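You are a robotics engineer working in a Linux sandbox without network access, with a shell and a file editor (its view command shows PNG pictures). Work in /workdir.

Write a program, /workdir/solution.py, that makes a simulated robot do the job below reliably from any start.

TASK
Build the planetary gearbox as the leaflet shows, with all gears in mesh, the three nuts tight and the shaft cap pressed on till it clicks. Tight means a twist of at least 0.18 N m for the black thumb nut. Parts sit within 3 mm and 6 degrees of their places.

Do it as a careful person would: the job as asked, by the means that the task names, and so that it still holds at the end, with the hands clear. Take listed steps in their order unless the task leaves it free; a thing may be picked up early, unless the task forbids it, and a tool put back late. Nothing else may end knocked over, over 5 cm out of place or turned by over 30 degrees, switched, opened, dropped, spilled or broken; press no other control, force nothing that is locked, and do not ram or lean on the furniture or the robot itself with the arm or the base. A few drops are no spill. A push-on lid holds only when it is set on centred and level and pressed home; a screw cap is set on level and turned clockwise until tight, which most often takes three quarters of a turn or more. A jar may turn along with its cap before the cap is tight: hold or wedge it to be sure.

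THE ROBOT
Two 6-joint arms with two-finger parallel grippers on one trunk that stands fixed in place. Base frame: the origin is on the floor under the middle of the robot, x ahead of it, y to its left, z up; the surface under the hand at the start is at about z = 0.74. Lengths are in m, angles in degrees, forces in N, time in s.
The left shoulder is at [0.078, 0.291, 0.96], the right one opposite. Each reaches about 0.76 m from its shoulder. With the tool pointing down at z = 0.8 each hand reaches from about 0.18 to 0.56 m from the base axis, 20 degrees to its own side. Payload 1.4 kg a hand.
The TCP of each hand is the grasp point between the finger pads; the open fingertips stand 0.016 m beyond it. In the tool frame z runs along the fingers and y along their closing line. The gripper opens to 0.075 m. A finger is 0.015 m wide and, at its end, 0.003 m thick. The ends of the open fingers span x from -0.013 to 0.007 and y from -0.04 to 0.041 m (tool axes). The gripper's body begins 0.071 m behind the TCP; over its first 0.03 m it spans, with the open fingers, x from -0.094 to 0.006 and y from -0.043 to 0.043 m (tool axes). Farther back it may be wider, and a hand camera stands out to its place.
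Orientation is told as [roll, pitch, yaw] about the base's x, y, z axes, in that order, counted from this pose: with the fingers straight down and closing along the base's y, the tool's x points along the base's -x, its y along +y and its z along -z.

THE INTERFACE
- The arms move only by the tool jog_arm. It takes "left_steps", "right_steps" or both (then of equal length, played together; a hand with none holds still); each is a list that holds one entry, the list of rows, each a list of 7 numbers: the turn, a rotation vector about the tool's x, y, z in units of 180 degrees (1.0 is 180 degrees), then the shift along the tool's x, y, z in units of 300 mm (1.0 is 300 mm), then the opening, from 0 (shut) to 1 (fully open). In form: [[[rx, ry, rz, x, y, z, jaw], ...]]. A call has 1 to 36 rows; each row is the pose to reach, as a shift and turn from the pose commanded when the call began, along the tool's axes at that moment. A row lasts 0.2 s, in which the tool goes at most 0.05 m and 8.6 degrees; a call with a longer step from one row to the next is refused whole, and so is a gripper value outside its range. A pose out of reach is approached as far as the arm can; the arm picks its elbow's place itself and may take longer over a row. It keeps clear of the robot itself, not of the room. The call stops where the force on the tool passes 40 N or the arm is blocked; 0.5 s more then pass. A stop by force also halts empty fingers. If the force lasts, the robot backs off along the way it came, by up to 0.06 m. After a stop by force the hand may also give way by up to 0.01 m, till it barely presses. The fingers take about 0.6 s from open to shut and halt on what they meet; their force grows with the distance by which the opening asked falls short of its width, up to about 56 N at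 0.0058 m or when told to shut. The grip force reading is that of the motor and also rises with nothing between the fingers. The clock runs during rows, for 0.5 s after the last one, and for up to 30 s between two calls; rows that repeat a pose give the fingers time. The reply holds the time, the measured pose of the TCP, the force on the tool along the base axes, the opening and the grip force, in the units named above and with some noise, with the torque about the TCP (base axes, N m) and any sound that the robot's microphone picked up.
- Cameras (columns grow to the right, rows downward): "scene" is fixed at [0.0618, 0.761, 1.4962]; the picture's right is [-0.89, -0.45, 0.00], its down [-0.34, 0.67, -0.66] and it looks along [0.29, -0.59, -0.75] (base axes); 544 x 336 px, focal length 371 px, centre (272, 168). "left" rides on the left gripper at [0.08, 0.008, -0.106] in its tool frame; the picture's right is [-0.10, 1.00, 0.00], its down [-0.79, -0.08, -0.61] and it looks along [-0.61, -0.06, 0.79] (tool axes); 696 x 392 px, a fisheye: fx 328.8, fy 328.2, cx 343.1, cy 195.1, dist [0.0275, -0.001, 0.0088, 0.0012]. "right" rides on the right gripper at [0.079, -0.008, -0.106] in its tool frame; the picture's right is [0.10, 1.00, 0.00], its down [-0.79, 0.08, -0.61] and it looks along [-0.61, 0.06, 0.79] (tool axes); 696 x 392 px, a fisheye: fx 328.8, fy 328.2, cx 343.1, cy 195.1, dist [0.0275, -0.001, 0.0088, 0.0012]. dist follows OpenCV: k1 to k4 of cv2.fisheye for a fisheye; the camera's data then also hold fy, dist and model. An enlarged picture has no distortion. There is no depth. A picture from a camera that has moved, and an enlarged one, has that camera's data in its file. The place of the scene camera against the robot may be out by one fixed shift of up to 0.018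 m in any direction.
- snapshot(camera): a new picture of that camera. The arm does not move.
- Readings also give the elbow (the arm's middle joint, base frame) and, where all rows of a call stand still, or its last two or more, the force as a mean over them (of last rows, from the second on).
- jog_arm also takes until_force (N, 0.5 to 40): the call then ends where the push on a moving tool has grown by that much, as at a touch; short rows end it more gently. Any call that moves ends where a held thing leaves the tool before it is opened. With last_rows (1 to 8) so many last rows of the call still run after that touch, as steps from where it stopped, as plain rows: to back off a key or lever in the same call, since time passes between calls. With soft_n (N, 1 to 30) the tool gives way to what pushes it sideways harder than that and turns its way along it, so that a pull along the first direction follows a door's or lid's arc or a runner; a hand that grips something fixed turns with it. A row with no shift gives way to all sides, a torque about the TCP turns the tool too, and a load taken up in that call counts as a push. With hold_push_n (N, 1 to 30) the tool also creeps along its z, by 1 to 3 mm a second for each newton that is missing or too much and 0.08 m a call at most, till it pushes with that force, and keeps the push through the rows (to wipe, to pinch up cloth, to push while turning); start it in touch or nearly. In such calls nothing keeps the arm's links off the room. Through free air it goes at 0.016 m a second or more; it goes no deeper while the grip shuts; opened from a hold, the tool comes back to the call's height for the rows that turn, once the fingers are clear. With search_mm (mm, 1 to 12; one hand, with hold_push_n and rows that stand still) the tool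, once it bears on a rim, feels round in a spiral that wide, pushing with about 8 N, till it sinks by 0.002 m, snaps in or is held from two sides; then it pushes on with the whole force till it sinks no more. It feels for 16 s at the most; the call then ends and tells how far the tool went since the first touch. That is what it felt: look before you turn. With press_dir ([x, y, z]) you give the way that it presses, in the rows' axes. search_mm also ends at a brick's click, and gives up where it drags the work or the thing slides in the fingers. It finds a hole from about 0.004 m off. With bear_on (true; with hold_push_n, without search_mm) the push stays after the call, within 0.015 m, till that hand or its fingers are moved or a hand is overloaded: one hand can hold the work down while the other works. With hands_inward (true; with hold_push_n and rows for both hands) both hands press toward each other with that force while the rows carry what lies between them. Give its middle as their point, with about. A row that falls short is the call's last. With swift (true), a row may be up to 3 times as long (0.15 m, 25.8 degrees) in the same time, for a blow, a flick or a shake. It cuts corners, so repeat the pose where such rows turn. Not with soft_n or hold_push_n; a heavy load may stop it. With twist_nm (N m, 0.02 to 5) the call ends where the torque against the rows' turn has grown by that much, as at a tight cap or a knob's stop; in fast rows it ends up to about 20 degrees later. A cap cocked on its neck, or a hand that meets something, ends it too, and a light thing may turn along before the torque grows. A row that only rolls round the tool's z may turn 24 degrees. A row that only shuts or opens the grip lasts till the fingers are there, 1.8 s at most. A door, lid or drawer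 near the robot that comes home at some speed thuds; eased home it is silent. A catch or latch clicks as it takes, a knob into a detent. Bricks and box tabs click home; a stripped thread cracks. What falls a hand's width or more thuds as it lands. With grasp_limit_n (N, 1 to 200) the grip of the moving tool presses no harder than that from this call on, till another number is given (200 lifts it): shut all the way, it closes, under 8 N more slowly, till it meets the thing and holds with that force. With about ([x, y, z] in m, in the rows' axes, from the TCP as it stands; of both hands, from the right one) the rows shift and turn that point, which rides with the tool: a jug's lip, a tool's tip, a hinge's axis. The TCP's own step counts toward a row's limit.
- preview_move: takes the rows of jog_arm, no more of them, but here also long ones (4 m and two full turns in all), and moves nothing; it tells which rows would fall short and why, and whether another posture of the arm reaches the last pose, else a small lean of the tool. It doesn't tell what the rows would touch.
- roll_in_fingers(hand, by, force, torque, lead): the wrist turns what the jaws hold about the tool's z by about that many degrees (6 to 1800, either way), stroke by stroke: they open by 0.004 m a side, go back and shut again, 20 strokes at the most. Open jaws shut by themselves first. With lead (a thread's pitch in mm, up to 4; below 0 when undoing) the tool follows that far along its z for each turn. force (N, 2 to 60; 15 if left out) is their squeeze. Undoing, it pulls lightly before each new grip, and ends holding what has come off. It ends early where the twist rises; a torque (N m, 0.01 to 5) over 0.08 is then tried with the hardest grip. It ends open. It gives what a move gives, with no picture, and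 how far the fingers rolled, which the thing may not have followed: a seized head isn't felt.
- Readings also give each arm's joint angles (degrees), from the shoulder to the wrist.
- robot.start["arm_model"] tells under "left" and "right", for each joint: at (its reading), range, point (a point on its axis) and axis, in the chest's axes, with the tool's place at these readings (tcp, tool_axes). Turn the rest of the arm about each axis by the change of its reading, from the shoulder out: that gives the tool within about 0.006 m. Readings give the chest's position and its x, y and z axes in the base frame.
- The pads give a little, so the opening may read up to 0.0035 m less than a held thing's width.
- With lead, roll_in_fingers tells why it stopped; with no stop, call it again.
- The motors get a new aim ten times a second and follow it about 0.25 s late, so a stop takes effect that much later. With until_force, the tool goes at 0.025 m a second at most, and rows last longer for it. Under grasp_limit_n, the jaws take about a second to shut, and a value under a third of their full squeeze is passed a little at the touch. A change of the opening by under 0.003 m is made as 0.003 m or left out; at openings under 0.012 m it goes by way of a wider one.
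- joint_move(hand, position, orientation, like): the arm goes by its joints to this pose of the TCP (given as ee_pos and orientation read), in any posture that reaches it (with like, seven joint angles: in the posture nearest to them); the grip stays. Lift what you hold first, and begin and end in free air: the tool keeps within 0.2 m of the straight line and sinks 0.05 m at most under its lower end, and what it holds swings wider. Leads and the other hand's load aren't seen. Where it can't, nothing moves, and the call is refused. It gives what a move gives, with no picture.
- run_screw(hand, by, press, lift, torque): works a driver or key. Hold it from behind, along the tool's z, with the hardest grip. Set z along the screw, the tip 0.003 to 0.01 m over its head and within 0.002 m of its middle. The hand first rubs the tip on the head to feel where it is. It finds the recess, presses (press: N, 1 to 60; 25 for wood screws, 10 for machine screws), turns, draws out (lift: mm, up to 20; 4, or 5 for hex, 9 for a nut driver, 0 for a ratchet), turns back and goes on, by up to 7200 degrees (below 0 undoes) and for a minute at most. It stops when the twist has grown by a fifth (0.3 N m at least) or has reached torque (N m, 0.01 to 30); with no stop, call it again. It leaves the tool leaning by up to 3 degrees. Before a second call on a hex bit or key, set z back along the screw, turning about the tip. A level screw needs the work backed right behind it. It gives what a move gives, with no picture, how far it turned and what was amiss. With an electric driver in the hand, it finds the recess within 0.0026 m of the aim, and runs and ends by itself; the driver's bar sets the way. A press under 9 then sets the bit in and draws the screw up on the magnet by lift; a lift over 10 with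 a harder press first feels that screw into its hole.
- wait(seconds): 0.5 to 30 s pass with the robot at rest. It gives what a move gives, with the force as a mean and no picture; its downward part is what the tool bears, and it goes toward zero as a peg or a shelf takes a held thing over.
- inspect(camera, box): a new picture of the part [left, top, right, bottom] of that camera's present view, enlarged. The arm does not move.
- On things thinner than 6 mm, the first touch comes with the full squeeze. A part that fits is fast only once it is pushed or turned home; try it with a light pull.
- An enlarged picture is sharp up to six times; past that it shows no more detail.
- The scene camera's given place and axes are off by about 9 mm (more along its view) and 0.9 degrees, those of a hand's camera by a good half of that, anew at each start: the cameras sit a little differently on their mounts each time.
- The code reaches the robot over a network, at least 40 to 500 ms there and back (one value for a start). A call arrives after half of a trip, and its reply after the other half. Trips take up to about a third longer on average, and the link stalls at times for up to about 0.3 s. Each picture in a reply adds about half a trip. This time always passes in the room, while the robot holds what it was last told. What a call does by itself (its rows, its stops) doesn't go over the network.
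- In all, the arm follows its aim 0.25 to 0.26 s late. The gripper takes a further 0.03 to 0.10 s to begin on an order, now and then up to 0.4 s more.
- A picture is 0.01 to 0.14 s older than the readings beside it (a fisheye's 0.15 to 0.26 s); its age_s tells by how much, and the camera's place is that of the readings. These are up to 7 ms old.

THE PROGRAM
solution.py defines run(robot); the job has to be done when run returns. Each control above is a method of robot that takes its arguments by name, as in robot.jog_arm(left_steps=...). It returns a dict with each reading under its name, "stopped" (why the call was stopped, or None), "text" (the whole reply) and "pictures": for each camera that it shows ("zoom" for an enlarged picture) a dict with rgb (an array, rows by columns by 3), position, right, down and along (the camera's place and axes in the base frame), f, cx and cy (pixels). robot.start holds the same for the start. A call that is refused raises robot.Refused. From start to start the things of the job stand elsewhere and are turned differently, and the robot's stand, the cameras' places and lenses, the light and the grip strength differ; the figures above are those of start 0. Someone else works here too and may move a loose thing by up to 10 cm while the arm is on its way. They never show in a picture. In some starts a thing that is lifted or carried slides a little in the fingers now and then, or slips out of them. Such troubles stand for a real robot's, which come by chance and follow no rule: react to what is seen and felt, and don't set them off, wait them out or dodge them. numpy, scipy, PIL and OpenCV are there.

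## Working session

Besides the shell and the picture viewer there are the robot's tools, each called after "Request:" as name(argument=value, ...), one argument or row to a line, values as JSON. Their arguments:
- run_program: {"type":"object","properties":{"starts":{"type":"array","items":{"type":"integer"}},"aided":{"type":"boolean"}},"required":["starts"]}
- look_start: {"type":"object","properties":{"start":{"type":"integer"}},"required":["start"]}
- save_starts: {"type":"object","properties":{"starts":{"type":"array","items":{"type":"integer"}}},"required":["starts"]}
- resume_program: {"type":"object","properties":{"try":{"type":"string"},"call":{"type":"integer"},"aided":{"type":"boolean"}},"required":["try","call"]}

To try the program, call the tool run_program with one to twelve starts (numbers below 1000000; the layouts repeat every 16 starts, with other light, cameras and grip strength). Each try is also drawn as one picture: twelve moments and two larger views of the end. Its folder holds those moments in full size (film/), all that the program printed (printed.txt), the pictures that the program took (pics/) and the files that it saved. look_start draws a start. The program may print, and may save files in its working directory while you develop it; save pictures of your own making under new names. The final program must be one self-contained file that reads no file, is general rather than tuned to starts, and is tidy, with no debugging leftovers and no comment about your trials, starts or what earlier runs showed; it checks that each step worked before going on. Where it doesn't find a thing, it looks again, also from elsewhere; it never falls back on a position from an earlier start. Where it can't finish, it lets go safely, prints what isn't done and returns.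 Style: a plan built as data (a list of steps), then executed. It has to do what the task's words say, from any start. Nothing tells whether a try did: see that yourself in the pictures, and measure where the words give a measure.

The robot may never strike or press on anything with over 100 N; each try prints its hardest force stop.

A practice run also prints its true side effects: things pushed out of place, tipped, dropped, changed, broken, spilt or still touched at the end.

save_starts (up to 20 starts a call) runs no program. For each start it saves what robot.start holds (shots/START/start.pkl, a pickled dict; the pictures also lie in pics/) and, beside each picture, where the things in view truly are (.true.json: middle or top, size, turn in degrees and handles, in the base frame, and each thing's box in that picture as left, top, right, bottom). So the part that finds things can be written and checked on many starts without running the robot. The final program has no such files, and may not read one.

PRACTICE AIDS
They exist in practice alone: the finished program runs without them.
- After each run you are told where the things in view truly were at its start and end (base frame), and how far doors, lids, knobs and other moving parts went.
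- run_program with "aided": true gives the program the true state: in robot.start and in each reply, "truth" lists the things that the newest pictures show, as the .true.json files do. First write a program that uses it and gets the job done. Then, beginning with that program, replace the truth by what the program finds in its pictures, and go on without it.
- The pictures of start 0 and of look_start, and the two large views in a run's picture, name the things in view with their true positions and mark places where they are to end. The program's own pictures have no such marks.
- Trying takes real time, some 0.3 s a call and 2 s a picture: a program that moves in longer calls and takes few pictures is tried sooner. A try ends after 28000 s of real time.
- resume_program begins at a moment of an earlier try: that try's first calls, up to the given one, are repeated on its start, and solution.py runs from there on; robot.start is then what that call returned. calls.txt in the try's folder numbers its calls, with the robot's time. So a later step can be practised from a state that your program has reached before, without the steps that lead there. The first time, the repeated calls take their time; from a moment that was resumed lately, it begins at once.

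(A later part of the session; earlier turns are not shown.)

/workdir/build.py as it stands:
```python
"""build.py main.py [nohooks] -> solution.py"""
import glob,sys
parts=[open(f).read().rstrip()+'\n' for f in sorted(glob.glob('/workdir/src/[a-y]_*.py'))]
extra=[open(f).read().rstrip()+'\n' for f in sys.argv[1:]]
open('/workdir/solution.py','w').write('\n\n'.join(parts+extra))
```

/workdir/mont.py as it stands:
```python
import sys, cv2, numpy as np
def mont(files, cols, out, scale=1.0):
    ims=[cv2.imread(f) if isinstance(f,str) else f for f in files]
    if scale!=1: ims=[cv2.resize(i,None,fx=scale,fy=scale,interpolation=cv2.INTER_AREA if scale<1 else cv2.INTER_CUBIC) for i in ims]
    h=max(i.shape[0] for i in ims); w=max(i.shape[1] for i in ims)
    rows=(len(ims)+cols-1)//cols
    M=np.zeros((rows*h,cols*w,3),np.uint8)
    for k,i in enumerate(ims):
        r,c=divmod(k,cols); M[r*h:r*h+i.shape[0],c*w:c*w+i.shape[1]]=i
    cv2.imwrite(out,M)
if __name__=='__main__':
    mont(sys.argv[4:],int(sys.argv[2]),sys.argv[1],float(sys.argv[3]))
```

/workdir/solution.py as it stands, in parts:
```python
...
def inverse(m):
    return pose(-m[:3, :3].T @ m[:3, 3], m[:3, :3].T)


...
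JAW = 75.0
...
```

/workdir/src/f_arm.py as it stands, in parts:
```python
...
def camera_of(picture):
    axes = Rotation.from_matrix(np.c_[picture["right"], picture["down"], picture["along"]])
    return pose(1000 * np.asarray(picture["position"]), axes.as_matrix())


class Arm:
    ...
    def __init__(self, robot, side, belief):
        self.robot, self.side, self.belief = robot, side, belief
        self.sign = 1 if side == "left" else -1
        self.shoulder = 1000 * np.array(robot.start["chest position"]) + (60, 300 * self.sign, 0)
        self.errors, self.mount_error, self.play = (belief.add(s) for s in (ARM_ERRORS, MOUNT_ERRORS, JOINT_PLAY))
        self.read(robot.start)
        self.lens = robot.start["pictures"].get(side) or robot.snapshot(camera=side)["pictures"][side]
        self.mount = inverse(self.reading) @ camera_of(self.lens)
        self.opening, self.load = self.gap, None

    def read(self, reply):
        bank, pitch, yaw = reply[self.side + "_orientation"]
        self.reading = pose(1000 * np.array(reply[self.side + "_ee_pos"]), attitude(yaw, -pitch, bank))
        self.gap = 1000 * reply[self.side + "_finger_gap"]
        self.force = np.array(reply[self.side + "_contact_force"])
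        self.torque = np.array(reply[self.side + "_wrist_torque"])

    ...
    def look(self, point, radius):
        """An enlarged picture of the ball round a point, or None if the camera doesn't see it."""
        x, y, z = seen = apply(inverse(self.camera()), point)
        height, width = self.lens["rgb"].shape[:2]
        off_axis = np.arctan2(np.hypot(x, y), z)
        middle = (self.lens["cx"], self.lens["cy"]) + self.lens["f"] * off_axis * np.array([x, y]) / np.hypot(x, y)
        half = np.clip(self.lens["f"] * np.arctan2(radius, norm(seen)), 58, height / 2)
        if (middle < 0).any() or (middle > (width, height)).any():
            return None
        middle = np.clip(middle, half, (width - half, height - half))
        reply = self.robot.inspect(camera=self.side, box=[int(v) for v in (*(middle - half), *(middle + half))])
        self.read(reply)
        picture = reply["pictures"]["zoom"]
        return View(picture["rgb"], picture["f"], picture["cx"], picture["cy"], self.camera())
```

Request:
run_program(
  starts=[0,1,2,3,4,5,6,7,8,9,10,12],
)

```text
start 0: the program crashed; ended at 5 s after 3 calls; force stops 0; side effects: none; picture: runs/007_start0/film.png
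truly, at the start (base frame, m): gearbox base middle [0.459, 0.153, 0.795], turned -80.0 degrees; red planet carrier middle [0.341, 0.321, 0.758], turned -81.0 degrees; yellow planet carrier middle [0.511, 0.327, 0.767], turned -106.0 degrees; ring gear middle [0.36, 0.48, 0.758], turned -119.0 degrees; planet gear middle [0.337, -0.01, 0.753], turned -90.0 degrees; planet gear middle [0.337, -0.078, 0.753], turned -73.0 degrees; planet gear middle [0.337, -0.146, 0.753], turned -56.0 degrees; ring gear middle [0.509, 0.492, 0.758], turned -91.0 degrees; planet gear middle [0.405, -0.014, 0.753], turned -81.0 degrees; planet gear middle [0.405, -0.082, 0.753], turned -64.0 degrees; planet gear middle [0.405, -0.15, 0.753], turned -47.0 degrees; sun gear middle [0.34, -0.22, 0.767], turned -90.0 degrees; gearbox bridge middle [0.512, -0.185, 0.748], turned -82.0 degrees; crank handle middle [0.551, -0.074, 0.76], turned -148.0 degrees; white spacer middle [0.404, 0.389, 0.749], turned -91.0 degrees; white spacer middle [0.425, 0.341, 0.749], turned -91.0 degrees
truly, at the end (base frame, m): gearbox base middle [0.459, 0.153, 0.795], turned -80.0 degrees; red planet carrier middle [0.341, 0.321, 0.758], turned -81.0 degrees; yellow planet carrier middle [0.511, 0.327, 0.767], turned -106.0 degrees; ring gear middle [0.36, 0.48, 0.758], turned -119.0 degrees; planet gear middle [0.337, -0.01, 0.753], turned -90.0 degrees; planet gear middle [0.337, -0.078, 0.753], turned -73.0 degrees; planet gear middle [0.337, -0.146, 0.753], turned -56.0 degrees; ring gear middle [0.509, 0.492, 0.758], turned -91.0 degrees; planet gear middle [0.405, -0.014, 0.753], turned -81.0 degrees; planet gear middle [0.405, -0.082, 0.753], turned -64.0 degrees; planet gear middle [0.405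, -0.15, 0.753], turned -47.0 degrees; sun gear middle [0.34, -0.22, 0.767], turned -90.0 degrees; gearbox bridge middle [0.512, -0.185, 0.748], turned -82.0 degrees; crank handle middle [0.551, -0.074, 0.76], turned -148.0 degrees; white spacer middle [0.404, 0.389, 0.749], turned -91.0 degrees; white spacer middle [0.425, 0.341, 0.749], turned -91.0 degrees
Traceback (most recent call last):
  File "solution.py", line 767, in run
    shot(a,'tile',p,125)
    ~~~~^^^^^^^^^^^^^^^^
  File "solution.py", line 759, in shot
    v=a.look(p,r); log.append(dict(tag=tag,side=a.side,reading=a.reading,gap=a.gap,rgb=v.rgb.astype(np.uint8),f=v.f,c=v.centre,p=p))
  File "solution.py", line 743, in look
    self.read(reply)
    ~~~~~~~~~^^^^^^^
  File "solution.py", line 639, in read
    bank, pitch, yaw = reply[self.side + "_orientation"]
                       ~~~~~^^^^^^^^^^^^^^^^^^^^^^^^^^^^
KeyError: 'right_orientation'

start 1: the program crashed; ended at 0 s after 1 calls; force stops 0; side effects: none; picture: runs/007_start1/film.png
truly, at the start (base frame, m): gearbox base middle [0.427, 0.047, 0.795], turned -104.0 degrees; red planet carrier middle [0.292, 0.272, 0.758], turned -84.0 degrees; yellow planet carrier middle [0.462, 0.268, 0.767], turned -109.0 degrees; ring gear middle [0.32, 0.43, 0.758], turned -122.0 degrees; planet gear middle [0.287, -0.11, 0.753], turned -90.0 degrees; planet gear middle [0.287, -0.178, 0.753], turned -73.0 degrees; planet gear middle [0.287, -0.246, 0.753], turned -56.0 degrees; ring gear middle [0.47, 0.433, 0.758], turned -94.0 degrees; planet gear middle [0.355, -0.114, 0.753], turned -81.0 degrees; planet gear middle [0.355, -0.182, 0.753], turned -64.0 degrees; planet gear middle [0.355, -0.25, 0.753], turned -47.0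 degrees; sun gear middle [0.29, -0.32, 0.767], turned -90.0 degrees; gearbox bridge middle [0.462, -0.285, 0.748], turned -82.0 degrees; crank handle middle [0.515, -0.128, 0.76], turned 121.0 degrees; white spacer middle [0.359, 0.337, 0.749], turned -94.0 degrees; white spacer middle [0.377, 0.287, 0.749], turned -94.0 degrees
truly, at the end (base frame, m): gearbox base middle [0.427, 0.047, 0.795], turned -104.0 degrees; red planet carrier middle [0.292, 0.272, 0.758], turned -84.0 degrees; yellow planet carrier middle [0.462, 0.268, 0.767], turned -109.0 degrees; ring gear middle [0.32, 0.43, 0.758], turned -122.0 degrees; planet gear middle [0.287, -0.11, 0.753], turned -90.0 degrees; planet gear middle [0.287, -0.178, 0.753], turned -73.0 degrees; planet gear middle [0.287, -0.246, 0.753], turned -56.0 degrees; ring gear middle [0.47, 0.433, 0.758], turned -94.0 degrees; planet gear middle [0.355, -0.114, 0.753], turned -81.0 degrees; planet gear middle [0.355, -0.182, 0.753], turned -64.0 degrees; planet gear middle [0.355, -0.25, 0.753], turned -47.0 degrees; sun gear middle [0.29, -0.32, 0.767], turned -90.0 degrees; gearbox bridge middle [0.462, -0.285, 0.748], turned -82.0 degrees; crank handle middle [0.515, -0.128, 0.76], turned 121.0 degrees; white spacer middle [0.359, 0.337, 0.749], turned -94.0 degrees; white spacer middle [0.377, 0.287, 0.749], turned -94.0 degrees
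Traceback (most recent call last):
  File "solution.py", line 761, in run
    a=A[side]; park(A[other]); a.opening=JAW
               ~~~~^^^^^^^^^^
  File "solution.py", line 757, in park
    def park(a): a.move(pose((270,440*a.sign,970),attitude(a.sign*30,0)),stride=45)
                 ~~~~~~^^^^^^^^^^^^^^^^^^^^^^^^^^^^^^^^^^^^^^^^^^^^^^^^^^^^^^^^^^^^
  File "solution.py", line 725, in move
    return self.follow([p for a, b in zip(stations, stations[1:]) for p in self.line(a, b, stride)], **options)
           ~~~~~~~~~~~^^^^^^^^^^^^^^^^^^^^^^^^^^^^^^^^^^^^^^^^^^^^^^^^^^^^^^^^^^^^^^^^^^^^^^^^^^^^^^^^^^^^^^^^^
  File "solution.py", line 707, in follow
    reply = self.robot.jog_arm(**{self.side + "_steps": [rows]}, **options)
Refused: 1.0013333333333332 is not a number from 0 to 1

start 2: the program crashed; ended at 5 s after 3 calls; force stops 0; side effects: none; picture: runs/007_start2/film.png
truly, at the start (base frame, m): gearbox base middle [0.342, 0.107, 0.795], turned 15.0 degrees; red planet carrier middle [0.258, 0.319, 0.758], turned -80.0 degrees; yellow planet carrier middle [0.428, 0.326, 0.767], turned -105.0 degrees; ring gear middle [0.276, 0.479, 0.758], turned -118.0 degrees; planet gear middle [0.237, -0.06, 0.753], turned -90.0 degrees; planet gear middle [0.237, -0.128, 0.753], turned -73.0 degrees; planet gear middle [0.237, -0.196, 0.753], turned -56.0 degrees; ring gear middle [0.425, 0.491, 0.758], turned -90.0 degrees; planet gear middle [0.305, -0.064, 0.753], turned -81.0 degrees; planet gear middle [0.305, -0.132, 0.753], turned -64.0 degrees; planet gear middle [0.305, -0.2, 0.753], turned -47.0 degrees; sun gear middle [0.24, -0.27, 0.767], turned -90.0 degrees; gearbox bridge middle [0.412, -0.235, 0.748], turned -82.0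 degrees; crank handle middle [0.44, -0.076, 0.76], turned -70.0 degrees; white spacer middle [0.321, 0.388, 0.749], turned -90.0 degrees; white spacer middle [0.342, 0.34, 0.749], turned -90.0 degrees
truly, at the end (base frame, m): gearbox base middle [0.342, 0.107, 0.795], turned 15.0 degrees; red planet carrier middle [0.258, 0.319, 0.758], turned -80.0 degrees; yellow planet carrier middle [0.428, 0.326, 0.767], turned -105.0 degrees; ring gear middle [0.276, 0.479, 0.758], turned -118.0 degrees; planet gear middle [0.237, -0.06, 0.753], turned -90.0 degrees; planet gear middle [0.237, -0.128, 0.753], turned -73.0 degrees; planet gear middle [0.237, -0.196, 0.753], turned -56.0 degrees; ring gear middle [0.425, 0.491, 0.758], turned -90.0 degrees; planet gear middle [0.305, -0.064, 0.753], turned -81.0 degrees; planet gear middle [0.305, -0.132, 0.753], turned -64.0 degrees; planet gear middle [0.305, -0.2, 0.753], turned -47.0 degrees; sun gear middle [0.24, -0.27, 0.767], turned -90.0 degrees; gearbox bridge middle [0.412, -0.235, 0.748], turned -82.0 degrees; crank handle middle [0.44, -0.076, 0.76], turned -70.0 degrees; white spacer middle [0.321, 0.388, 0.749], turned -90.0 degrees; white spacer middle [0.342, 0.34, 0.749], turned -90.0 degrees
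Traceback (most recent call last):
  File "solution.py", line 767, in run
    shot(a,'tile',p,125)
    ~~~~^^^^^^^^^^^^^^^^
  File "solution.py", line 759, in shot
    v=a.look(p,r); log.append(dict(tag=tag,side=a.side,reading=a.reading,gap=a.gap,rgb=v.rgb.astype(np.uint8),f=v.f,c=v.centre,p=p))
  File "solution.py", line 743, in look
    self.read(reply)
    ~~~~~~~~~^^^^^^^
  File "solution.py", line 639, in read
    bank, pitch, yaw = reply[self.side + "_orientation"]
                       ~~~~~^^^^^^^^^^^^^^^^^^^^^^^^^^^^
KeyError: 'right_orientation'

start 3: the program crashed; ended at 4 s after 3 calls; force stops 0; side effects: none; picture: runs/007_start3/film.png
truly, at the start (base frame, m): gearbox base middle [0.381, 0.172, 0.795], turned -8.0 degrees; red planet carrier middle [0.299, 0.358, 0.758], turned -81.0 degrees; yellow planet carrier middle [0.469, 0.365, 0.767], turned -106.0 degrees; ring gear middle [0.318, 0.517, 0.758], turned -119.0 degrees; planet gear middle [0.287, -0.01, 0.753], turned -90.0 degrees; planet gear middle [0.287, -0.078, 0.753], turned -73.0 degrees; planet gear middle [0.287, -0.146, 0.753], turned -56.0 degrees; ring gear middle [0.467, 0.53, 0.758], turned -91.0 degrees; planet gear middle [0.355, -0.014, 0.753], turned -81.0 degrees; planet gear middle [0.355, -0.082, 0.753], turned -64.0 degrees; planet gear middle [0.355, -0.15, 0.753], turned -47.0 degrees; sun gear middle [0.29, -0.22, 0.767], turned -90.0 degrees; gearbox bridge middle [0.462, -0.185, 0.748], turned -82.0 degrees; crank handle middle [0.489, -0.03, 0.76], turned -68.0 degrees; white spacer middle [0.362, 0.427, 0.749], turned -91.0 degrees; white spacer middle [0.384, 0.379, 0.749], turned -91.0 degrees
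truly, at the end (base frame, m): gearbox base middle [0.381, 0.172, 0.795], turned -8.0 degrees; red planet carrier middle [0.299, 0.358, 0.758], turned -81.0 degrees; yellow planet carrier middle [0.469, 0.365, 0.767], turned -106.0 degrees; ring gear middle [0.318, 0.517, 0.758], turned -119.0 degrees; planet gear middle [0.287, -0.01, 0.753], turned -90.0 degrees; planet gear middle [0.287, -0.078, 0.753], turned -73.0 degrees; planet gear middle [0.287, -0.146, 0.753], turned -56.0 degrees; ring gear middle [0.467, 0.53, 0.758], turned -91.0 degrees; planet gear middle [0.355, -0.014, 0.753], turned -81.0 degrees; planet gear middle [0.355, -0.082, 0.753], turned -64.0 degrees; planet gear middle [0.355, -0.15, 0.753], turned -47.0 degrees; sun gear middle [0.29, -0.22, 0.767], turned -90.0 degrees; gearbox bridge middle [0.462, -0.185, 0.748], turned -82.0 degrees; crank handle middle [0.489, -0.03, 0.76], turned -68.0 degrees; white spacer middle [0.362, 0.427, 0.749], turned -91.0 degrees; white spacer middle [0.384, 0.379, 0.749], turned -91.0 degrees
Traceback (most recent call last):
  File "solution.py", line 767, in run
    shot(a,'tile',p,125)
    ~~~~^^^^^^^^^^^^^^^^
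  File "solution.py", line 759, in shot
    v=a.look(p,r); log.append(dict(tag=tag,side=a.side,reading=a.reading,gap=a.gap,rgb=v.rgb.astype(np.uint8),f=v.f,c=v.centre,p=p))
  File "solution.py", line 743, in look
    self.read(reply)
    ~~~~~~~~~^^^^^^^
  File "solution.py", line 639, in read
    bank, pitch, yaw = reply[self.side + "_orientation"]
                       ~~~~~^^^^^^^^^^^^^^^^^^^^^^^^^^^^
KeyError: 'right_orientation'

start 4: the program crashed; ended at 4 s after 3 calls; force stops 0; side effects: none; picture: runs/007_start4/film.png
truly, at the start (base frame, m): gearbox base middle [0.511, 0.107, 0.795], turned -160.0 degrees; red planet carrier middle [0.33, 0.287, 0.758], turned -81.0 degrees; yellow planet carrier middle [0.5, 0.292, 0.767], turned -106.0 degrees; ring gear middle [0.35, 0.446, 0.758], turned -119.0 degrees; planet gear middle [0.33, -0.057, 0.753], turned -94.0 degrees; planet gear middle [0.325, -0.125, 0.753], turned -77.0 degrees; planet gear middle [0.321, -0.192, 0.753], turned -60.0 degrees; ring gear middle [0.499, 0.457, 0.758], turned -91.0 degrees; planet gear middle [0.397, -0.065, 0.753], turned -85.0 degrees; planet gear middle [0.393, -0.133, 0.753], turned -68.0 degrees; planet gear middle [0.389, -0.201, 0.753], turned -51.0 degrees; sun gear middle [0.319, -0.267, 0.767], turned -94.0 degrees; gearbox bridge middle [0.494, -0.242, 0.748], turned -86.0 degrees; crank handle middle [0.543, -0.09, 0.76], turned -98.0 degrees; white spacer middle [0.394, 0.355, 0.749], turned -91.0 degrees; white spacer middle [0.415, 0.306, 0.749], turned -91.0 degrees
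truly, at the end (base frame, m): gearbox base middle [0.511, 0.107, 0.795], turned -160.0 degrees; red planet carrier middle [0.33, 0.287, 0.758], turned -81.0 degrees; yellow planet carrier middle [0.5, 0.292, 0.767], turned -106.0 degrees; ring gear middle [0.35, 0.446, 0.758], turned -119.0 degrees; planet gear middle [0.33, -0.057, 0.753], turned -94.0 degrees; planet gear middle [0.325, -0.125, 0.753], turned -77.0 degrees; planet gear middle [0.321, -0.192, 0.753], turned -60.0 degrees; ring gear middle [0.499, 0.457, 0.758], turned -91.0 degrees; planet gear middle [0.397, -0.065, 0.753], turned -85.0 degrees; planet gear middle [0.393, -0.133, 0.753], turned -68.0 degrees; planet gear middle [0.389, -0.201, 0.753], turned -51.0 degrees; sun gear middle [0.319, -0.267, 0.767], turned -94.0 degrees; gearbox bridge middle [0.494, -0.242, 0.748], turned -86.0 degrees; crank handle middle [0.543, -0.09, 0.76], turned -98.0 degrees; white spacer middle [0.394, 0.355, 0.749], turned -91.0 degrees; white spacer middle [0.415, 0.306, 0.749], turned -91.0 degrees
Traceback (most recent call last):
  File "solution.py", line 767, in run
    shot(a,'tile',p,125)
    ~~~~^^^^^^^^^^^^^^^^
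  File "solution.py", line 759, in shot
    v=a.look(p,r); log.append(dict(tag=tag,side=a.side,reading=a.reading,gap=a.gap,rgb=v.rgb.astype(np.uint8),f=v.f,c=v.centre,p=p))
  File "solution.py", line 743, in look
    self.read(reply)
    ~~~~~~~~~^^^^^^^
  File "solution.py", line 639, in read
    bank, pitch, yaw = reply[self.side + "_orientation"]
                       ~~~~~^^^^^^^^^^^^^^^^^^^^^^^^^^^^
KeyError: 'right_orientation'

start 5: the program crashed; ended at 6 s after 3 calls; force stops 0; side effects: none; picture: runs/007_start5/film.png
truly, at the start (base frame, m): gearbox base middle [0.58, 0.16, 0.795], turned -19.0 degrees; red planet carrier middle [0.38, 0.371, 0.758], turned -87.0 degrees; yellow planet carrier middle [0.55, 0.359, 0.767], turned -112.0 degrees; ring gear middle [0.417, 0.528, 0.758], turned -125.0 degrees; planet gear middle [0.384, -0.012, 0.753], turned -92.0 degrees; planet gear middle [0.382, -0.08, 0.753], turned -75.0 degrees; planet gear middle [0.38, -0.148, 0.753], turned -58.0 degrees; ring gear middle [0.566, 0.523, 0.758], turned -97.0 degrees; planet gear middle [0.452, -0.018, 0.753], turned -83.0 degrees; planet gear middle [0.45, -0.086, 0.753], turned -66.0 degrees; planet gear middle [0.447, -0.154, 0.753], turned -49.0 degrees; sun gear middle [0.38, -0.222, 0.767], turned -92.0 degrees; gearbox bridge middle [0.554, -0.192, 0.748], turned -84.0 degrees; crank handle middle [0.591, -0.041, 0.76], turned 6.0 degrees; white spacer middle [0.451, 0.433, 0.749], turned -97.0 degrees; white spacer middle [0.467, 0.382, 0.749], turned -97.0 degrees
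truly, at the end (base frame, m): gearbox base middle [0.58, 0.16, 0.795], turned -19.0 degrees; red planet carrier middle [0.38, 0.371, 0.758], turned -87.0 degrees; yellow planet carrier middle [0.55, 0.359, 0.767], turned -112.0 degrees; ring gear middle [0.417, 0.528, 0.758], turned -125.0 degrees; planet gear middle [0.384, -0.012, 0.753], turned -92.0 degrees; planet gear middle [0.382, -0.08, 0.753], turned -75.0 degrees; planet gear middle [0.38, -0.148, 0.753], turned -58.0 degrees; ring gear middle [0.566, 0.523, 0.758], turned -97.0 degrees; planet gear middle [0.452, -0.018, 0.753], turned -83.0 degrees; planet gear middle [0.45, -0.086, 0.753], turned -66.0 degrees; planet gear middle [0.447, -0.154, 0.753], turned -49.0 degrees; sun gear middle [0.38, -0.222, 0.767], turned -92.0 degrees; gearbox bridge middle [0.554, -0.192, 0.748], turned -84.0 degrees; crank handle middle [0.591, -0.041, 0.76], turned 6.0 degrees; white spacer middle [0.451, 0.433, 0.749], turned -97.0 degrees; white spacer middle [0.467, 0.382, 0.749], turned -97.0 degrees
Traceback (most recent call last):
  File "solution.py", line 767, in run
    shot(a,'tile',p,125)
    ~~~~^^^^^^^^^^^^^^^^
  File "solution.py", line 759, in shot
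    v=a.look(p,r); log.append(dict(tag=tag,side=a.side,reading=a.reading,gap=a.gap,rgb=v.rgb.astype(np.uint8),f=v.f,c=v.centre,p=p))
  File "solution.py", line 743, in look
    self.read(reply)
    ~~~~~~~~~^^^^^^^
  File "solution.py", line 639, in read
    bank, pitch, yaw = reply[self.side + "_orientation"]
                       ~~~~~^^^^^^^^^^^^^^^^^^^^^^^^^^^^
KeyError: 'right_orientation'

start 6: the program crashed; ended at 5 s after 3 calls; force stops 0; side effects: none; picture: runs/007_start6/film.png
truly, at the start (base frame, m): gearbox base middle [0.482, 0.09, 0.795], turned 8.0 degrees; red planet carrier middle [0.405, 0.331, 0.758], turned -88.0 degrees; yellow planet carrier middle [0.574, 0.316, 0.767], turned -113.0 degrees; ring gear middle [0.444, 0.487, 0.758], turned -126.0 degrees; planet gear middle [0.387, -0.06, 0.753], turned -90.0 degrees; planet gear middle [0.387, -0.128, 0.753], turned -73.0 degrees; planet gear middle [0.387, -0.196, 0.753], turned -56.0 degrees; ring gear middle [0.594, 0.48, 0.758], turned -98.0 degrees; planet gear middle [0.455, -0.064, 0.753], turned -81.0 degrees; planet gear middle [0.455, -0.132, 0.753], turned -64.0 degrees; planet gear middle [0.455, -0.2, 0.753], turned -47.0 degrees; sun gear middle [0.39, -0.27, 0.767], turned -90.0 degrees; gearbox bridge middle [0.562, -0.235, 0.748], turned -82.0 degrees; crank handle middle [0.605, -0.093, 0.76], turned 51.0 degrees; white spacer middle [0.476, 0.391, 0.749], turned -98.0 degrees; white spacer middle [0.491, 0.341, 0.749], turned -98.0 degrees
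truly, at the end (base frame, m): gearbox base middle [0.482, 0.09, 0.795], turned 8.0 degrees; red planet carrier middle [0.405, 0.331, 0.758], turned -88.0 degrees; yellow planet carrier middle [0.574, 0.316, 0.767], turned -113.0 degrees; ring gear middle [0.444, 0.487, 0.758], turned -126.0 degrees; planet gear middle [0.387, -0.06, 0.753], turned -90.0 degrees; planet gear middle [0.387, -0.128, 0.753], turned -73.0 degrees; planet gear middle [0.387, -0.196, 0.753], turned -56.0 degrees; ring gear middle [0.594, 0.48, 0.758], turned -98.0 degrees; planet gear middle [0.455, -0.064, 0.753], turned -81.0 degrees; planet gear middle [0.455, -0.132, 0.753], turned -64.0 degrees; planet gear middle [0.455, -0.2, 0.753], turned -47.0 degrees; sun gear middle [0.39, -0.27, 0.767], turned -90.0 degrees; gearbox bridge middle [0.562, -0.235, 0.748], turned -82.0 degrees; crank handle middle [0.605, -0.093, 0.76], turned 51.0 degrees; white spacer middle [0.476, 0.391, 0.749], turned -98.0 degrees; white spacer middle [0.491, 0.341, 0.749], turned -98.0 degrees
Traceback (most recent call last):
  File "solution.py", line 767, in run
    shot(a,'tile',p,125)
    ~~~~^^^^^^^^^^^^^^^^
  File "solution.py", line 759, in shot
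    v=a.look(p,r); log.append(dict(tag=tag,side=a.side,reading=a.reading,gap=a.gap,rgb=v.rgb.astype(np.uint8),f=v.f,c=v.centre,p=p))
  File "solution.py", line 743, in look
    self.read(reply)
    ~~~~~~~~~^^^^^^^
  File "solution.py", line 639, in read
    bank, pitch, yaw = reply[self.side + "_orientation"]
                       ~~~~~^^^^^^^^^^^^^^^^^^^^^^^^^^^^
KeyError: 'right_orientation'

start 7: the program crashed; ended at 5 s after 3 calls; force stops 0; side effects: none; picture: runs/007_start7/film.png
truly, at the start (base frame, m): gearbox base middle [0.487, 0.207, 0.795], turned -95.0 degrees; red planet carrier middle [0.33, 0.434, 0.758], turned -90.0 degrees; yellow planet carrier middle [0.499, 0.414, 0.767], turned -115.0 degrees; ring gear middle [0.374, 0.589, 0.758], turned -128.0 degrees; planet gear middle [0.33, 0.037, 0.753], turned -90.0 degrees; planet gear middle [0.33, -0.031, 0.753], turned -73.0 degrees; planet gear middle [0.329, -0.099, 0.753], turned -56.0 degrees; ring gear middle [0.523, 0.577, 0.758], turned -100.0 degrees; planet gear middle [0.398, 0.033, 0.753], turned -81.0 degrees; planet gear middle [0.398, -0.035, 0.753], turned -64.0 degrees; planet gear middle [0.397, -0.103, 0.753], turned -47.0 degrees; sun gear middle [0.332, -0.173, 0.767], turned -90.0 degrees; gearbox bridge middle [0.505, -0.139, 0.748], turned -82.0 degrees; crank handle middle [0.558, -0.01, 0.76], turned 49.0 degrees; white spacer middle [0.403, 0.492, 0.749], turned -100.0 degrees; white spacer middle [0.417, 0.441, 0.749], turned -100.0 degrees
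truly, at the end (base frame, m): gearbox base middle [0.487, 0.207, 0.795], turned -95.0 degrees; red planet carrier middle [0.33, 0.434, 0.758], turned -90.0 degrees; yellow planet carrier middle [0.499, 0.414, 0.767], turned -115.0 degrees; ring gear middle [0.374, 0.589, 0.758], turned -128.0 degrees; planet gear middle [0.33, 0.037, 0.753], turned -90.0 degrees; planet gear middle [0.33, -0.031, 0.753], turned -73.0 degrees; planet gear middle [0.329, -0.099, 0.753], turned -56.0 degrees; ring gear middle [0.523, 0.577, 0.758], turned -100.0 degrees; planet gear middle [0.398, 0.033, 0.753], turned -81.0 degrees; planet gear middle [0.398, -0.035, 0.753], turned -64.0 degrees; planet gear middle [0.397, -0.103, 0.753], turned -47.0 degrees; sun gear middle [0.332, -0.173, 0.767], turned -90.0 degrees; gearbox bridge middle [0.505, -0.139, 0.748], turned -82.0 degrees; crank handle middle [0.558, -0.01, 0.76], turned 49.0 degrees; white spacer middle [0.403, 0.492, 0.749], turned -100.0 degrees; white spacer middle [0.417, 0.441, 0.749], turned -100.0 degrees
Traceback (most recent call last):
  File "solution.py", line 767, in run
    shot(a,'tile',p,125)
    ~~~~^^^^^^^^^^^^^^^^
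  File "solution.py", line 759, in shot
    v=a.look(p,r); log.append(dict(tag=tag,side=a.side,reading=a.reading,gap=a.gap,rgb=v.rgb.astype(np.uint8),f=v.f,c=v.centre,p=p))
  File "solution.py", line 743, in look
    self.read(reply)
    ~~~~~~~~~^^^^^^^
  File "solution.py", line 639, in read
    bank, pitch, yaw = reply[self.side + "_orientation"]
                       ~~~~~^^^^^^^^^^^^^^^^^^^^^^^^^^^^
KeyError: 'right_orientation'

start 8: the program crashed; ended at 0 s after 1 calls; force stops 0; side effects: none; picture: runs/007_start8/film.png
truly, at the start (base frame, m): gearbox base middle [0.365, 0.061, 0.795], turned 93.0 degrees; red planet carrier middle [0.307, 0.234, 0.758], turned -79.0 degrees; yellow planet carrier middle [0.477, 0.246, 0.767], turned -104.0 degrees; ring gear middle [0.321, 0.393, 0.758], turned -117.0 degrees; planet gear middle [0.304, -0.107, 0.753], turned -100.0 degrees; planet gear middle [0.292, -0.174, 0.753], turned -83.0 degrees; planet gear middle [0.28, -0.241, 0.753], turned -66.0 degrees; ring gear middle [0.47, 0.411, 0.758], turned -89.0 degrees; planet gear middle [0.37, -0.123, 0.753], turned -91.0 degrees; planet gear middle [0.358, -0.19, 0.753], turned -74.0 degrees; planet gear middle [0.346, -0.257, 0.753], turned -57.0 degrees; sun gear middle [0.27, -0.315, 0.767], turned -100.0 degrees; gearbox bridge middle [0.445, -0.311, 0.748], turned -92.0 degrees; crank handle middle [0.517, -0.207, 0.76], turned 122.0 degrees; white spacer middle [0.368, 0.304, 0.749], turned -89.0 degrees; white spacer middle [0.391, 0.257, 0.749], turned -89.0 degrees
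truly, at the end (base frame, m): gearbox base middle [0.365, 0.061, 0.795], turned 93.0 degrees; red planet carrier middle [0.307, 0.234, 0.758], turned -79.0 degrees; yellow planet carrier middle [0.477, 0.246, 0.767], turned -104.0 degrees; ring gear middle [0.321, 0.393, 0.758], turned -117.0 degrees; planet gear middle [0.304, -0.107, 0.753], turned -100.0 degrees; planet gear middle [0.292, -0.174, 0.753], turned -83.0 degrees; planet gear middle [0.28, -0.241, 0.753], turned -66.0 degrees; ring gear middle [0.47, 0.411, 0.758], turned -89.0 degrees; planet gear middle [0.37, -0.123, 0.753], turned -91.0 degrees; planet gear middle [0.358, -0.19, 0.753], turned -74.0 degrees; planet gear middle [0.346, -0.257, 0.753], turned -57.0 degrees; sun gear middle [0.27, -0.315, 0.767], turned -100.0 degrees; gearbox bridge middle [0.445, -0.311, 0.748], turned -92.0 degrees; crank handle middle [0.517, -0.207, 0.76], turned 122.0 degrees; white spacer middle [0.368, 0.304, 0.749], turned -89.0 degrees; white spacer middle [0.391, 0.257, 0.749], turned -89.0 degrees
Traceback (most recent call last):
  File "solution.py", line 761, in run
    a=A[side]; park(A[other]); a.opening=JAW
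               ~~~~^^^^^^^^^^
  File "solution.py", line 757, in park
    def park(a): a.move(pose((270,440*a.sign,970),attitude(a.sign*30,0)),stride=45)
                 ~~~~~~^^^^^^^^^^^^^^^^^^^^^^^^^^^^^^^^^^^^^^^^^^^^^^^^^^^^^^^^^^^^
  File "solution.py", line 725, in move
    return self.follow([p for a, b in zip(stations, stations[1:]) for p in self.line(a, b, stride)], **options)
           ~~~~~~~~~~~^^^^^^^^^^^^^^^^^^^^^^^^^^^^^^^^^^^^^^^^^^^^^^^^^^^^^^^^^^^^^^^^^^^^^^^^^^^^^^^^^^^^^^^^^
  File "solution.py", line 707, in follow
    reply = self.robot.jog_arm(**{self.side + "_steps": [rows]}, **options)
Refused: 1.0013333333333332 is not a number from 0 to 1

start 9: the program crashed; ended at 5 s after 3 calls; force stops 0; side effects: none; picture: runs/007_start9/film.png
truly, at the start (base frame, m): gearbox base middle [0.469, 0.001, 0.795], turned -103.0 degrees; red planet carrier middle [0.294, 0.225, 0.758], turned -87.0 degrees; yellow planet carrier middle [0.464, 0.214, 0.767], turned -112.0 degrees; ring gear middle [0.33, 0.381, 0.758], turned -125.0 degrees; planet gear middle [0.287, -0.16, 0.753], turned -90.0 degrees; planet gear middle [0.287, -0.228, 0.753], turned -73.0 degrees; planet gear middle [0.287, -0.296, 0.753], turned -56.0 degrees; ring gear middle [0.48, 0.378, 0.758], turned -97.0 degrees; planet gear middle [0.355, -0.164, 0.753], turned -81.0 degrees; planet gear middle [0.355, -0.232, 0.753], turned -64.0 degrees; planet gear middle [0.355, -0.3, 0.753], turned -47.0 degrees; sun gear middle [0.29, -0.37, 0.767], turned -90.0 degrees; gearbox bridge middle [0.462, -0.335, 0.748], turned -82.0 degrees; crank handle middle [0.502, -0.179, 0.76], turned -94.0 degrees; white spacer middle [0.364, 0.287, 0.749], turned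 -97.0 degrees; white spacer middle [0.381, 0.236, 0.749], turned -97.0 degrees
truly, at the end (base frame, m): gearbox base middle [0.469, 0.001, 0.795], turned -103.0 degrees; red planet carrier middle [0.294, 0.225, 0.758], turned -87.0 degrees; yellow planet carrier middle [0.464, 0.214, 0.767], turned -112.0 degrees; ring gear middle [0.33, 0.381, 0.758], turned -125.0 degrees; planet gear middle [0.287, -0.16, 0.753], turned -90.0 degrees; planet gear middle [0.287, -0.228, 0.753], turned -73.0 degrees; planet gear middle [0.287, -0.296, 0.753], turned -56.0 degrees; ring gear middle [0.48, 0.378, 0.758], turned -97.0 degrees; planet gear middle [0.355, -0.164, 0.753], turned -81.0 degrees; planet gear middle [0.355, -0.232, 0.753], turned -64.0 degrees; planet gear middle [0.355, -0.3, 0.753], turned -47.0 degrees; sun gear middle [0.29, -0.37, 0.767], turned -90.0 degrees; gearbox bridge middle [0.462, -0.335, 0.748], turned -82.0 degrees; crank handle middle [0.502, -0.179, 0.76], turned -94.0 degrees; white spacer middle [0.364, 0.287, 0.749], turned -97.0 degrees; white spacer middle [0.381, 0.236, 0.749], turned -97.0 degrees
Traceback (most recent call last):
  File "solution.py", line 767, in run
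    shot(a,'tile',p,125)
    ~~~~^^^^^^^^^^^^^^^^
  File "solution.py", line 759, in shot
    v=a.look(p,r); log.append(dict(tag=tag,side=a.side,reading=a.reading,gap=a.gap,rgb=v.rgb.astype(np.uint8),f=v.f,c=v.centre,p=p))
  File "solution.py", line 743, in look
    self.read(reply)
    ~~~~~~~~~^^^^^^^
  File "solution.py", line 639, in read
    bank, pitch, yaw = reply[self.side + "_orientation"]
                       ~~~~~^^^^^^^^^^^^^^^^^^^^^^^^^^^^
KeyError: 'right_orientation'

start 10: the program crashed; ended at 5 s after 3 calls; force stops 0; side effects: none; picture: runs/007_start10/film.png
truly, at the start (base frame, m): gearbox base middle [0.529, 0.043, 0.795], turned -97.0 degrees; red planet carrier middle [0.406, 0.23, 0.758], turned -78.0 degrees; yellow planet carrier middle [0.576, 0.244, 0.767], turned -103.0 degrees; ring gear middle [0.419, 0.39, 0.758], turned -116.0 degrees; planet gear middle [0.387, -0.11, 0.753], turned -90.0 degrees; planet gear middle [0.387, -0.178, 0.753], turned -73.0 degrees; planet gear middle [0.387, -0.246, 0.753], turned -56.0 degrees; ring gear middle [0.567, 0.409, 0.758], turned -88.0 degrees; planet gear middle [0.455, -0.114, 0.753], turned -81.0 degrees; planet gear middle [0.455, -0.182, 0.753], turned -64.0 degrees; planet gear middle [0.455, -0.25, 0.753], turned -47.0 degrees; sun gear middle [0.39, -0.32, 0.767], turned -90.0 degrees; gearbox bridge middle [0.562, -0.285, 0.748], turned -82.0 degrees; crank handle middle [0.602, -0.129, 0.76], turned -94.0 degrees; white spacer middle [0.466, 0.302, 0.749], turned -88.0 degrees; white spacer middle [0.49, 0.254, 0.749], turned -88.0 degrees
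truly, at the end (base frame, m): gearbox base middle [0.529, 0.043, 0.795], turned -97.0 degrees; red planet carrier middle [0.406, 0.23, 0.758], turned -78.0 degrees; yellow planet carrier middle [0.576, 0.244, 0.767], turned -103.0 degrees; ring gear middle [0.419, 0.39, 0.758], turned -116.0 degrees; planet gear middle [0.387, -0.11, 0.753], turned -90.0 degrees; planet gear middle [0.387, -0.178, 0.753], turned -73.0 degrees; planet gear middle [0.387, -0.246, 0.753], turned -56.0 degrees; ring gear middle [0.567, 0.409, 0.758], turned -88.0 degrees; planet gear middle [0.455, -0.114, 0.753], turned -81.0 degrees; planet gear middle [0.455, -0.182, 0.753], turned -64.0 degrees; planet gear middle [0.455, -0.25, 0.753], turned -47.0 degrees; sun gear middle [0.39, -0.32, 0.767], turned -90.0 degrees; gearbox bridge middle [0.562, -0.285, 0.748], turned -82.0 degrees; crank handle middle [0.602, -0.129, 0.76], turned -94.0 degrees; white spacer middle [0.466, 0.302, 0.749], turned -88.0 degrees; white spacer middle [0.49, 0.254, 0.749], turned -88.0 degrees
Traceback (most recent call last):
  File "solution.py", line 767, in run
    shot(a,'tile',p,125)
    ~~~~^^^^^^^^^^^^^^^^
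  File "solution.py", line 759, in shot
    v=a.look(p,r); log.append(dict(tag=tag,side=a.side,reading=a.reading,gap=a.gap,rgb=v.rgb.astype(np.uint8),f=v.f,c=v.centre,p=p))
  File "solution.py", line 743, in look
    self.read(reply)
    ~~~~~~~~~^^^^^^^
  File "solution.py", line 639, in read
    bank, pitch, yaw = reply[self.side + "_orientation"]
                       ~~~~~^^^^^^^^^^^^^^^^^^^^^^^^^^^^
KeyError: 'right_orientation'

start 12: the program crashed; ended at 4 s after 3 calls; force stops 0; side effects: none; picture: runs/007_start12/film.png
truly, at the start (base frame, m): gearbox base middle [0.388, 0.109, 0.795], turned -87.0 degrees; red planet carrier middle [0.309, 0.269, 0.758], turned -78.0 degrees; yellow planet carrier middle [0.479, 0.285, 0.767], turned -103.0 degrees; ring gear middle [0.32, 0.429, 0.758], turned -116.0 degrees; planet gear middle [0.278, -0.065, 0.753], turned -92.0 degrees; planet gear middle [0.275, -0.133, 0.753], turned -75.0 degrees; planet gear middle [0.272, -0.201, 0.753], turned -58.0 degrees; ring gear middle [0.468, 0.45, 0.758], turned -88.0 degrees; planet gear middle [0.346, -0.072, 0.753], turned -83.0 degrees; planet gear middle [0.343, -0.139, 0.753], turned -66.0 degrees; planet gear middle [0.34, -0.207, 0.753], turned -49.0 degrees; sun gear middle [0.272, -0.275, 0.767], turned -92.0 degrees; gearbox bridge middle [0.446, -0.247, 0.748], turned -84.0 degrees; crank handle middle [0.703, -0.173, 0.756], turned -118.0 degrees; white spacer middle [0.369, 0.341, 0.749], turned -88.0 degrees; white spacer middle [0.393, 0.294, 0.749], turned -88.0 degrees
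truly, at the end (base frame, m): gearbox base middle [0.388, 0.109, 0.795], turned -87.0 degrees; red planet carrier middle [0.309, 0.269, 0.758], turned -78.0 degrees; yellow planet carrier middle [0.479, 0.285, 0.767], turned -103.0 degrees; ring gear middle [0.32, 0.429, 0.758], turned -116.0 degrees; planet gear middle [0.278, -0.065, 0.753], turned -92.0 degrees; planet gear middle [0.275, -0.133, 0.753], turned -75.0 degrees; planet gear middle [0.272, -0.201, 0.753], turned -58.0 degrees; ring gear middle [0.468, 0.45, 0.758], turned -88.0 degrees; planet gear middle [0.346, -0.072, 0.753], turned -83.0 degrees; planet gear middle [0.343, -0.139, 0.753], turned -66.0 degrees; planet gear middle [0.34, -0.207, 0.753], turned -49.0 degrees; sun gear middle [0.272, -0.275, 0.767], turned -92.0 degrees; gearbox bridge middle [0.446, -0.247, 0.748], turned -84.0 degrees; crank handle middle [0.703, -0.173, 0.756], turned -118.0 degrees; white spacer middle [0.369, 0.341, 0.749], turned -88.0 degrees; white spacer middle [0.393, 0.294, 0.749], turned -88.0 degrees
right (450, -220) [ 1.6 -0.  -3.7  0.1 -0.3  0.1] None
Traceback (most recent call last):
  File "solution.py", line 767, in run
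    shot(a,'tile',p,125)
    ~~~~^^^^^^^^^^^^^^^^
  File "solution.py", line 759, in shot
    v=a.look(p,r); log.append(dict(tag=tag,side=a.side,reading=a.reading,gap=a.gap,rgb=v.rgb.astype(np.uint8),f=v.f,c=v.centre,p=p))
  File "solution.py", line 743, in look
    self.read(reply)
    ~~~~~~~~~^^^^^^^
  File "solution.py", line 639, in read
    bank, pitch, yaw = reply[self.side + "_orientation"]
                       ~~~~~^^^^^^^^^^^^^^^^^^^^^^^^^^^^
KeyError: 'right_orientation'
```

```bash
cd /workdir
python - <<'E'
s=open('/workdir/src/f_arm.py').read()
s=s.replace('''        self.read(reply)
        picture = reply["pictures"]["zoom"]
''','''        picture = reply["pictures"]["zoom"]
        self.reading = camera_of(picture) @ inverse(self.mount)
''')
s=s.replace("self.opening, self.load = self.gap, None","self.opening, self.load = JAW, None")
open('/workdir/src/f_arm.py','w').write(s)
E
python build.py m_collect.py; rm -rf runs/007*
```

```text
(no output)
```

Request:
run_program(
  starts=[12],
)

```text
start 12: the program ran to its end; ended at 64 s after 46 calls; force stops 0; side effects: none; picture: runs/008_start12/film.png
truly, at the start (base frame, m): gearbox base middle [0.388, 0.109, 0.795], turned -87.0 degrees; red planet carrier middle [0.309, 0.269, 0.758], turned -78.0 degrees; yellow planet carrier middle [0.479, 0.285, 0.767], turned -103.0 degrees; ring gear middle [0.32, 0.429, 0.758], turned -116.0 degrees; planet gear middle [0.278, -0.065, 0.753], turned -92.0 degrees; planet gear middle [0.275, -0.133, 0.753], turned -75.0 degrees; planet gear middle [0.272, -0.201, 0.753], turned -58.0 degrees; ring gear middle [0.468, 0.45, 0.758], turned -88.0 degrees; planet gear middle [0.346, -0.072, 0.753], turned -83.0 degrees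; planet gear middle [0.343, -0.139, 0.753], turned -66.0 degrees; planet gear middle [0.34, -0.207, 0.753], turned -49.0 degrees; sun gear middle [0.272, -0.275, 0.767], turned -92.0 degrees; gearbox bridge middle [0.446, -0.247, 0.748], turned -84.0 degrees; crank handle middle [0.703, -0.173, 0.756], turned -118.0 degrees; white spacer middle [0.369, 0.341, 0.749], turned -88.0 degrees; white spacer middle [0.393, 0.294, 0.749], turned -88.0 degrees
truly, at the end (base frame, m): gearbox base middle [0.388, 0.109, 0.795], turned -87.0 degrees; red planet carrier middle [0.309, 0.269, 0.758], turned -78.0 degrees; yellow planet carrier middle [0.479, 0.285, 0.767], turned -103.0 degrees; ring gear middle [0.32, 0.429, 0.758], turned -116.0 degrees; planet gear middle [0.278, -0.065, 0.753], turned -92.0 degrees; planet gear middle [0.275, -0.133, 0.753], turned -75.0 degrees; planet gear middle [0.272, -0.201, 0.753], turned -58.0 degrees; ring gear middle [0.468, 0.45, 0.758], turned -88.0 degrees; planet gear middle [0.346, -0.072, 0.753], turned -83.0 degrees; planet gear middle [0.343, -0.139, 0.753], turned -66.0 degrees; planet gear middle [0.34, -0.207, 0.753], turned -49.0 degrees; sun gear middle [0.272, -0.275, 0.767], turned -92.0 degrees; gearbox bridge middle [0.446, -0.247, 0.748], turned -84.0 degrees; crank handle middle [0.703, -0.173, 0.756], turned -118.0 degrees; white spacer middle [0.369, 0.341, 0.749], turned -88.0 degrees; white spacer middle [0.393, 0.294, 0.749], turned -88.0 degrees
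right (450, -220) [ 1.6 -0.1 -3.7  0.1 -0.3  0.3] None
right (300, -330) [-0.9 -2.5  1.5  0.5 -0.1 -0.2] None
right (500, -400) [ 5.9  1.1 -2.5  0.4  0.3 -0.2] None
right (500, -30) [-1.3 -4.7  1.2 -0.5 -0.1  0.2] None
right (640, -250) [-1.4  0.2 -3.1  0.5 -0.1 -0.1] None
right (640, -60) [-1.   2.6  1.2 -0.3 -0.1 -0. ] None
left (420, 430) [ 2.7 -0.7 -2.9 -0.  -0.2 -0.1] None
left (530, 300) [ 0.1  2.9 -1.3  0.4 -0.4  0.2] None
left (450, 90) [-0.9 -3.1  3.5 -0.2  0.3 -0.1] None
done 23
```

```bash
cd /workdir && python - <<'E'
import pickle
from mont import mont
L,S=pickle.load(open('runs/008_start12/log.pkl','rb'))
mont([e['rgb'][...,::-1] for e in L if e['tag']!='cal' or e['side']=='right'][:18],6,'v/m.png',0.42)
E
```

```text
(no output)
```

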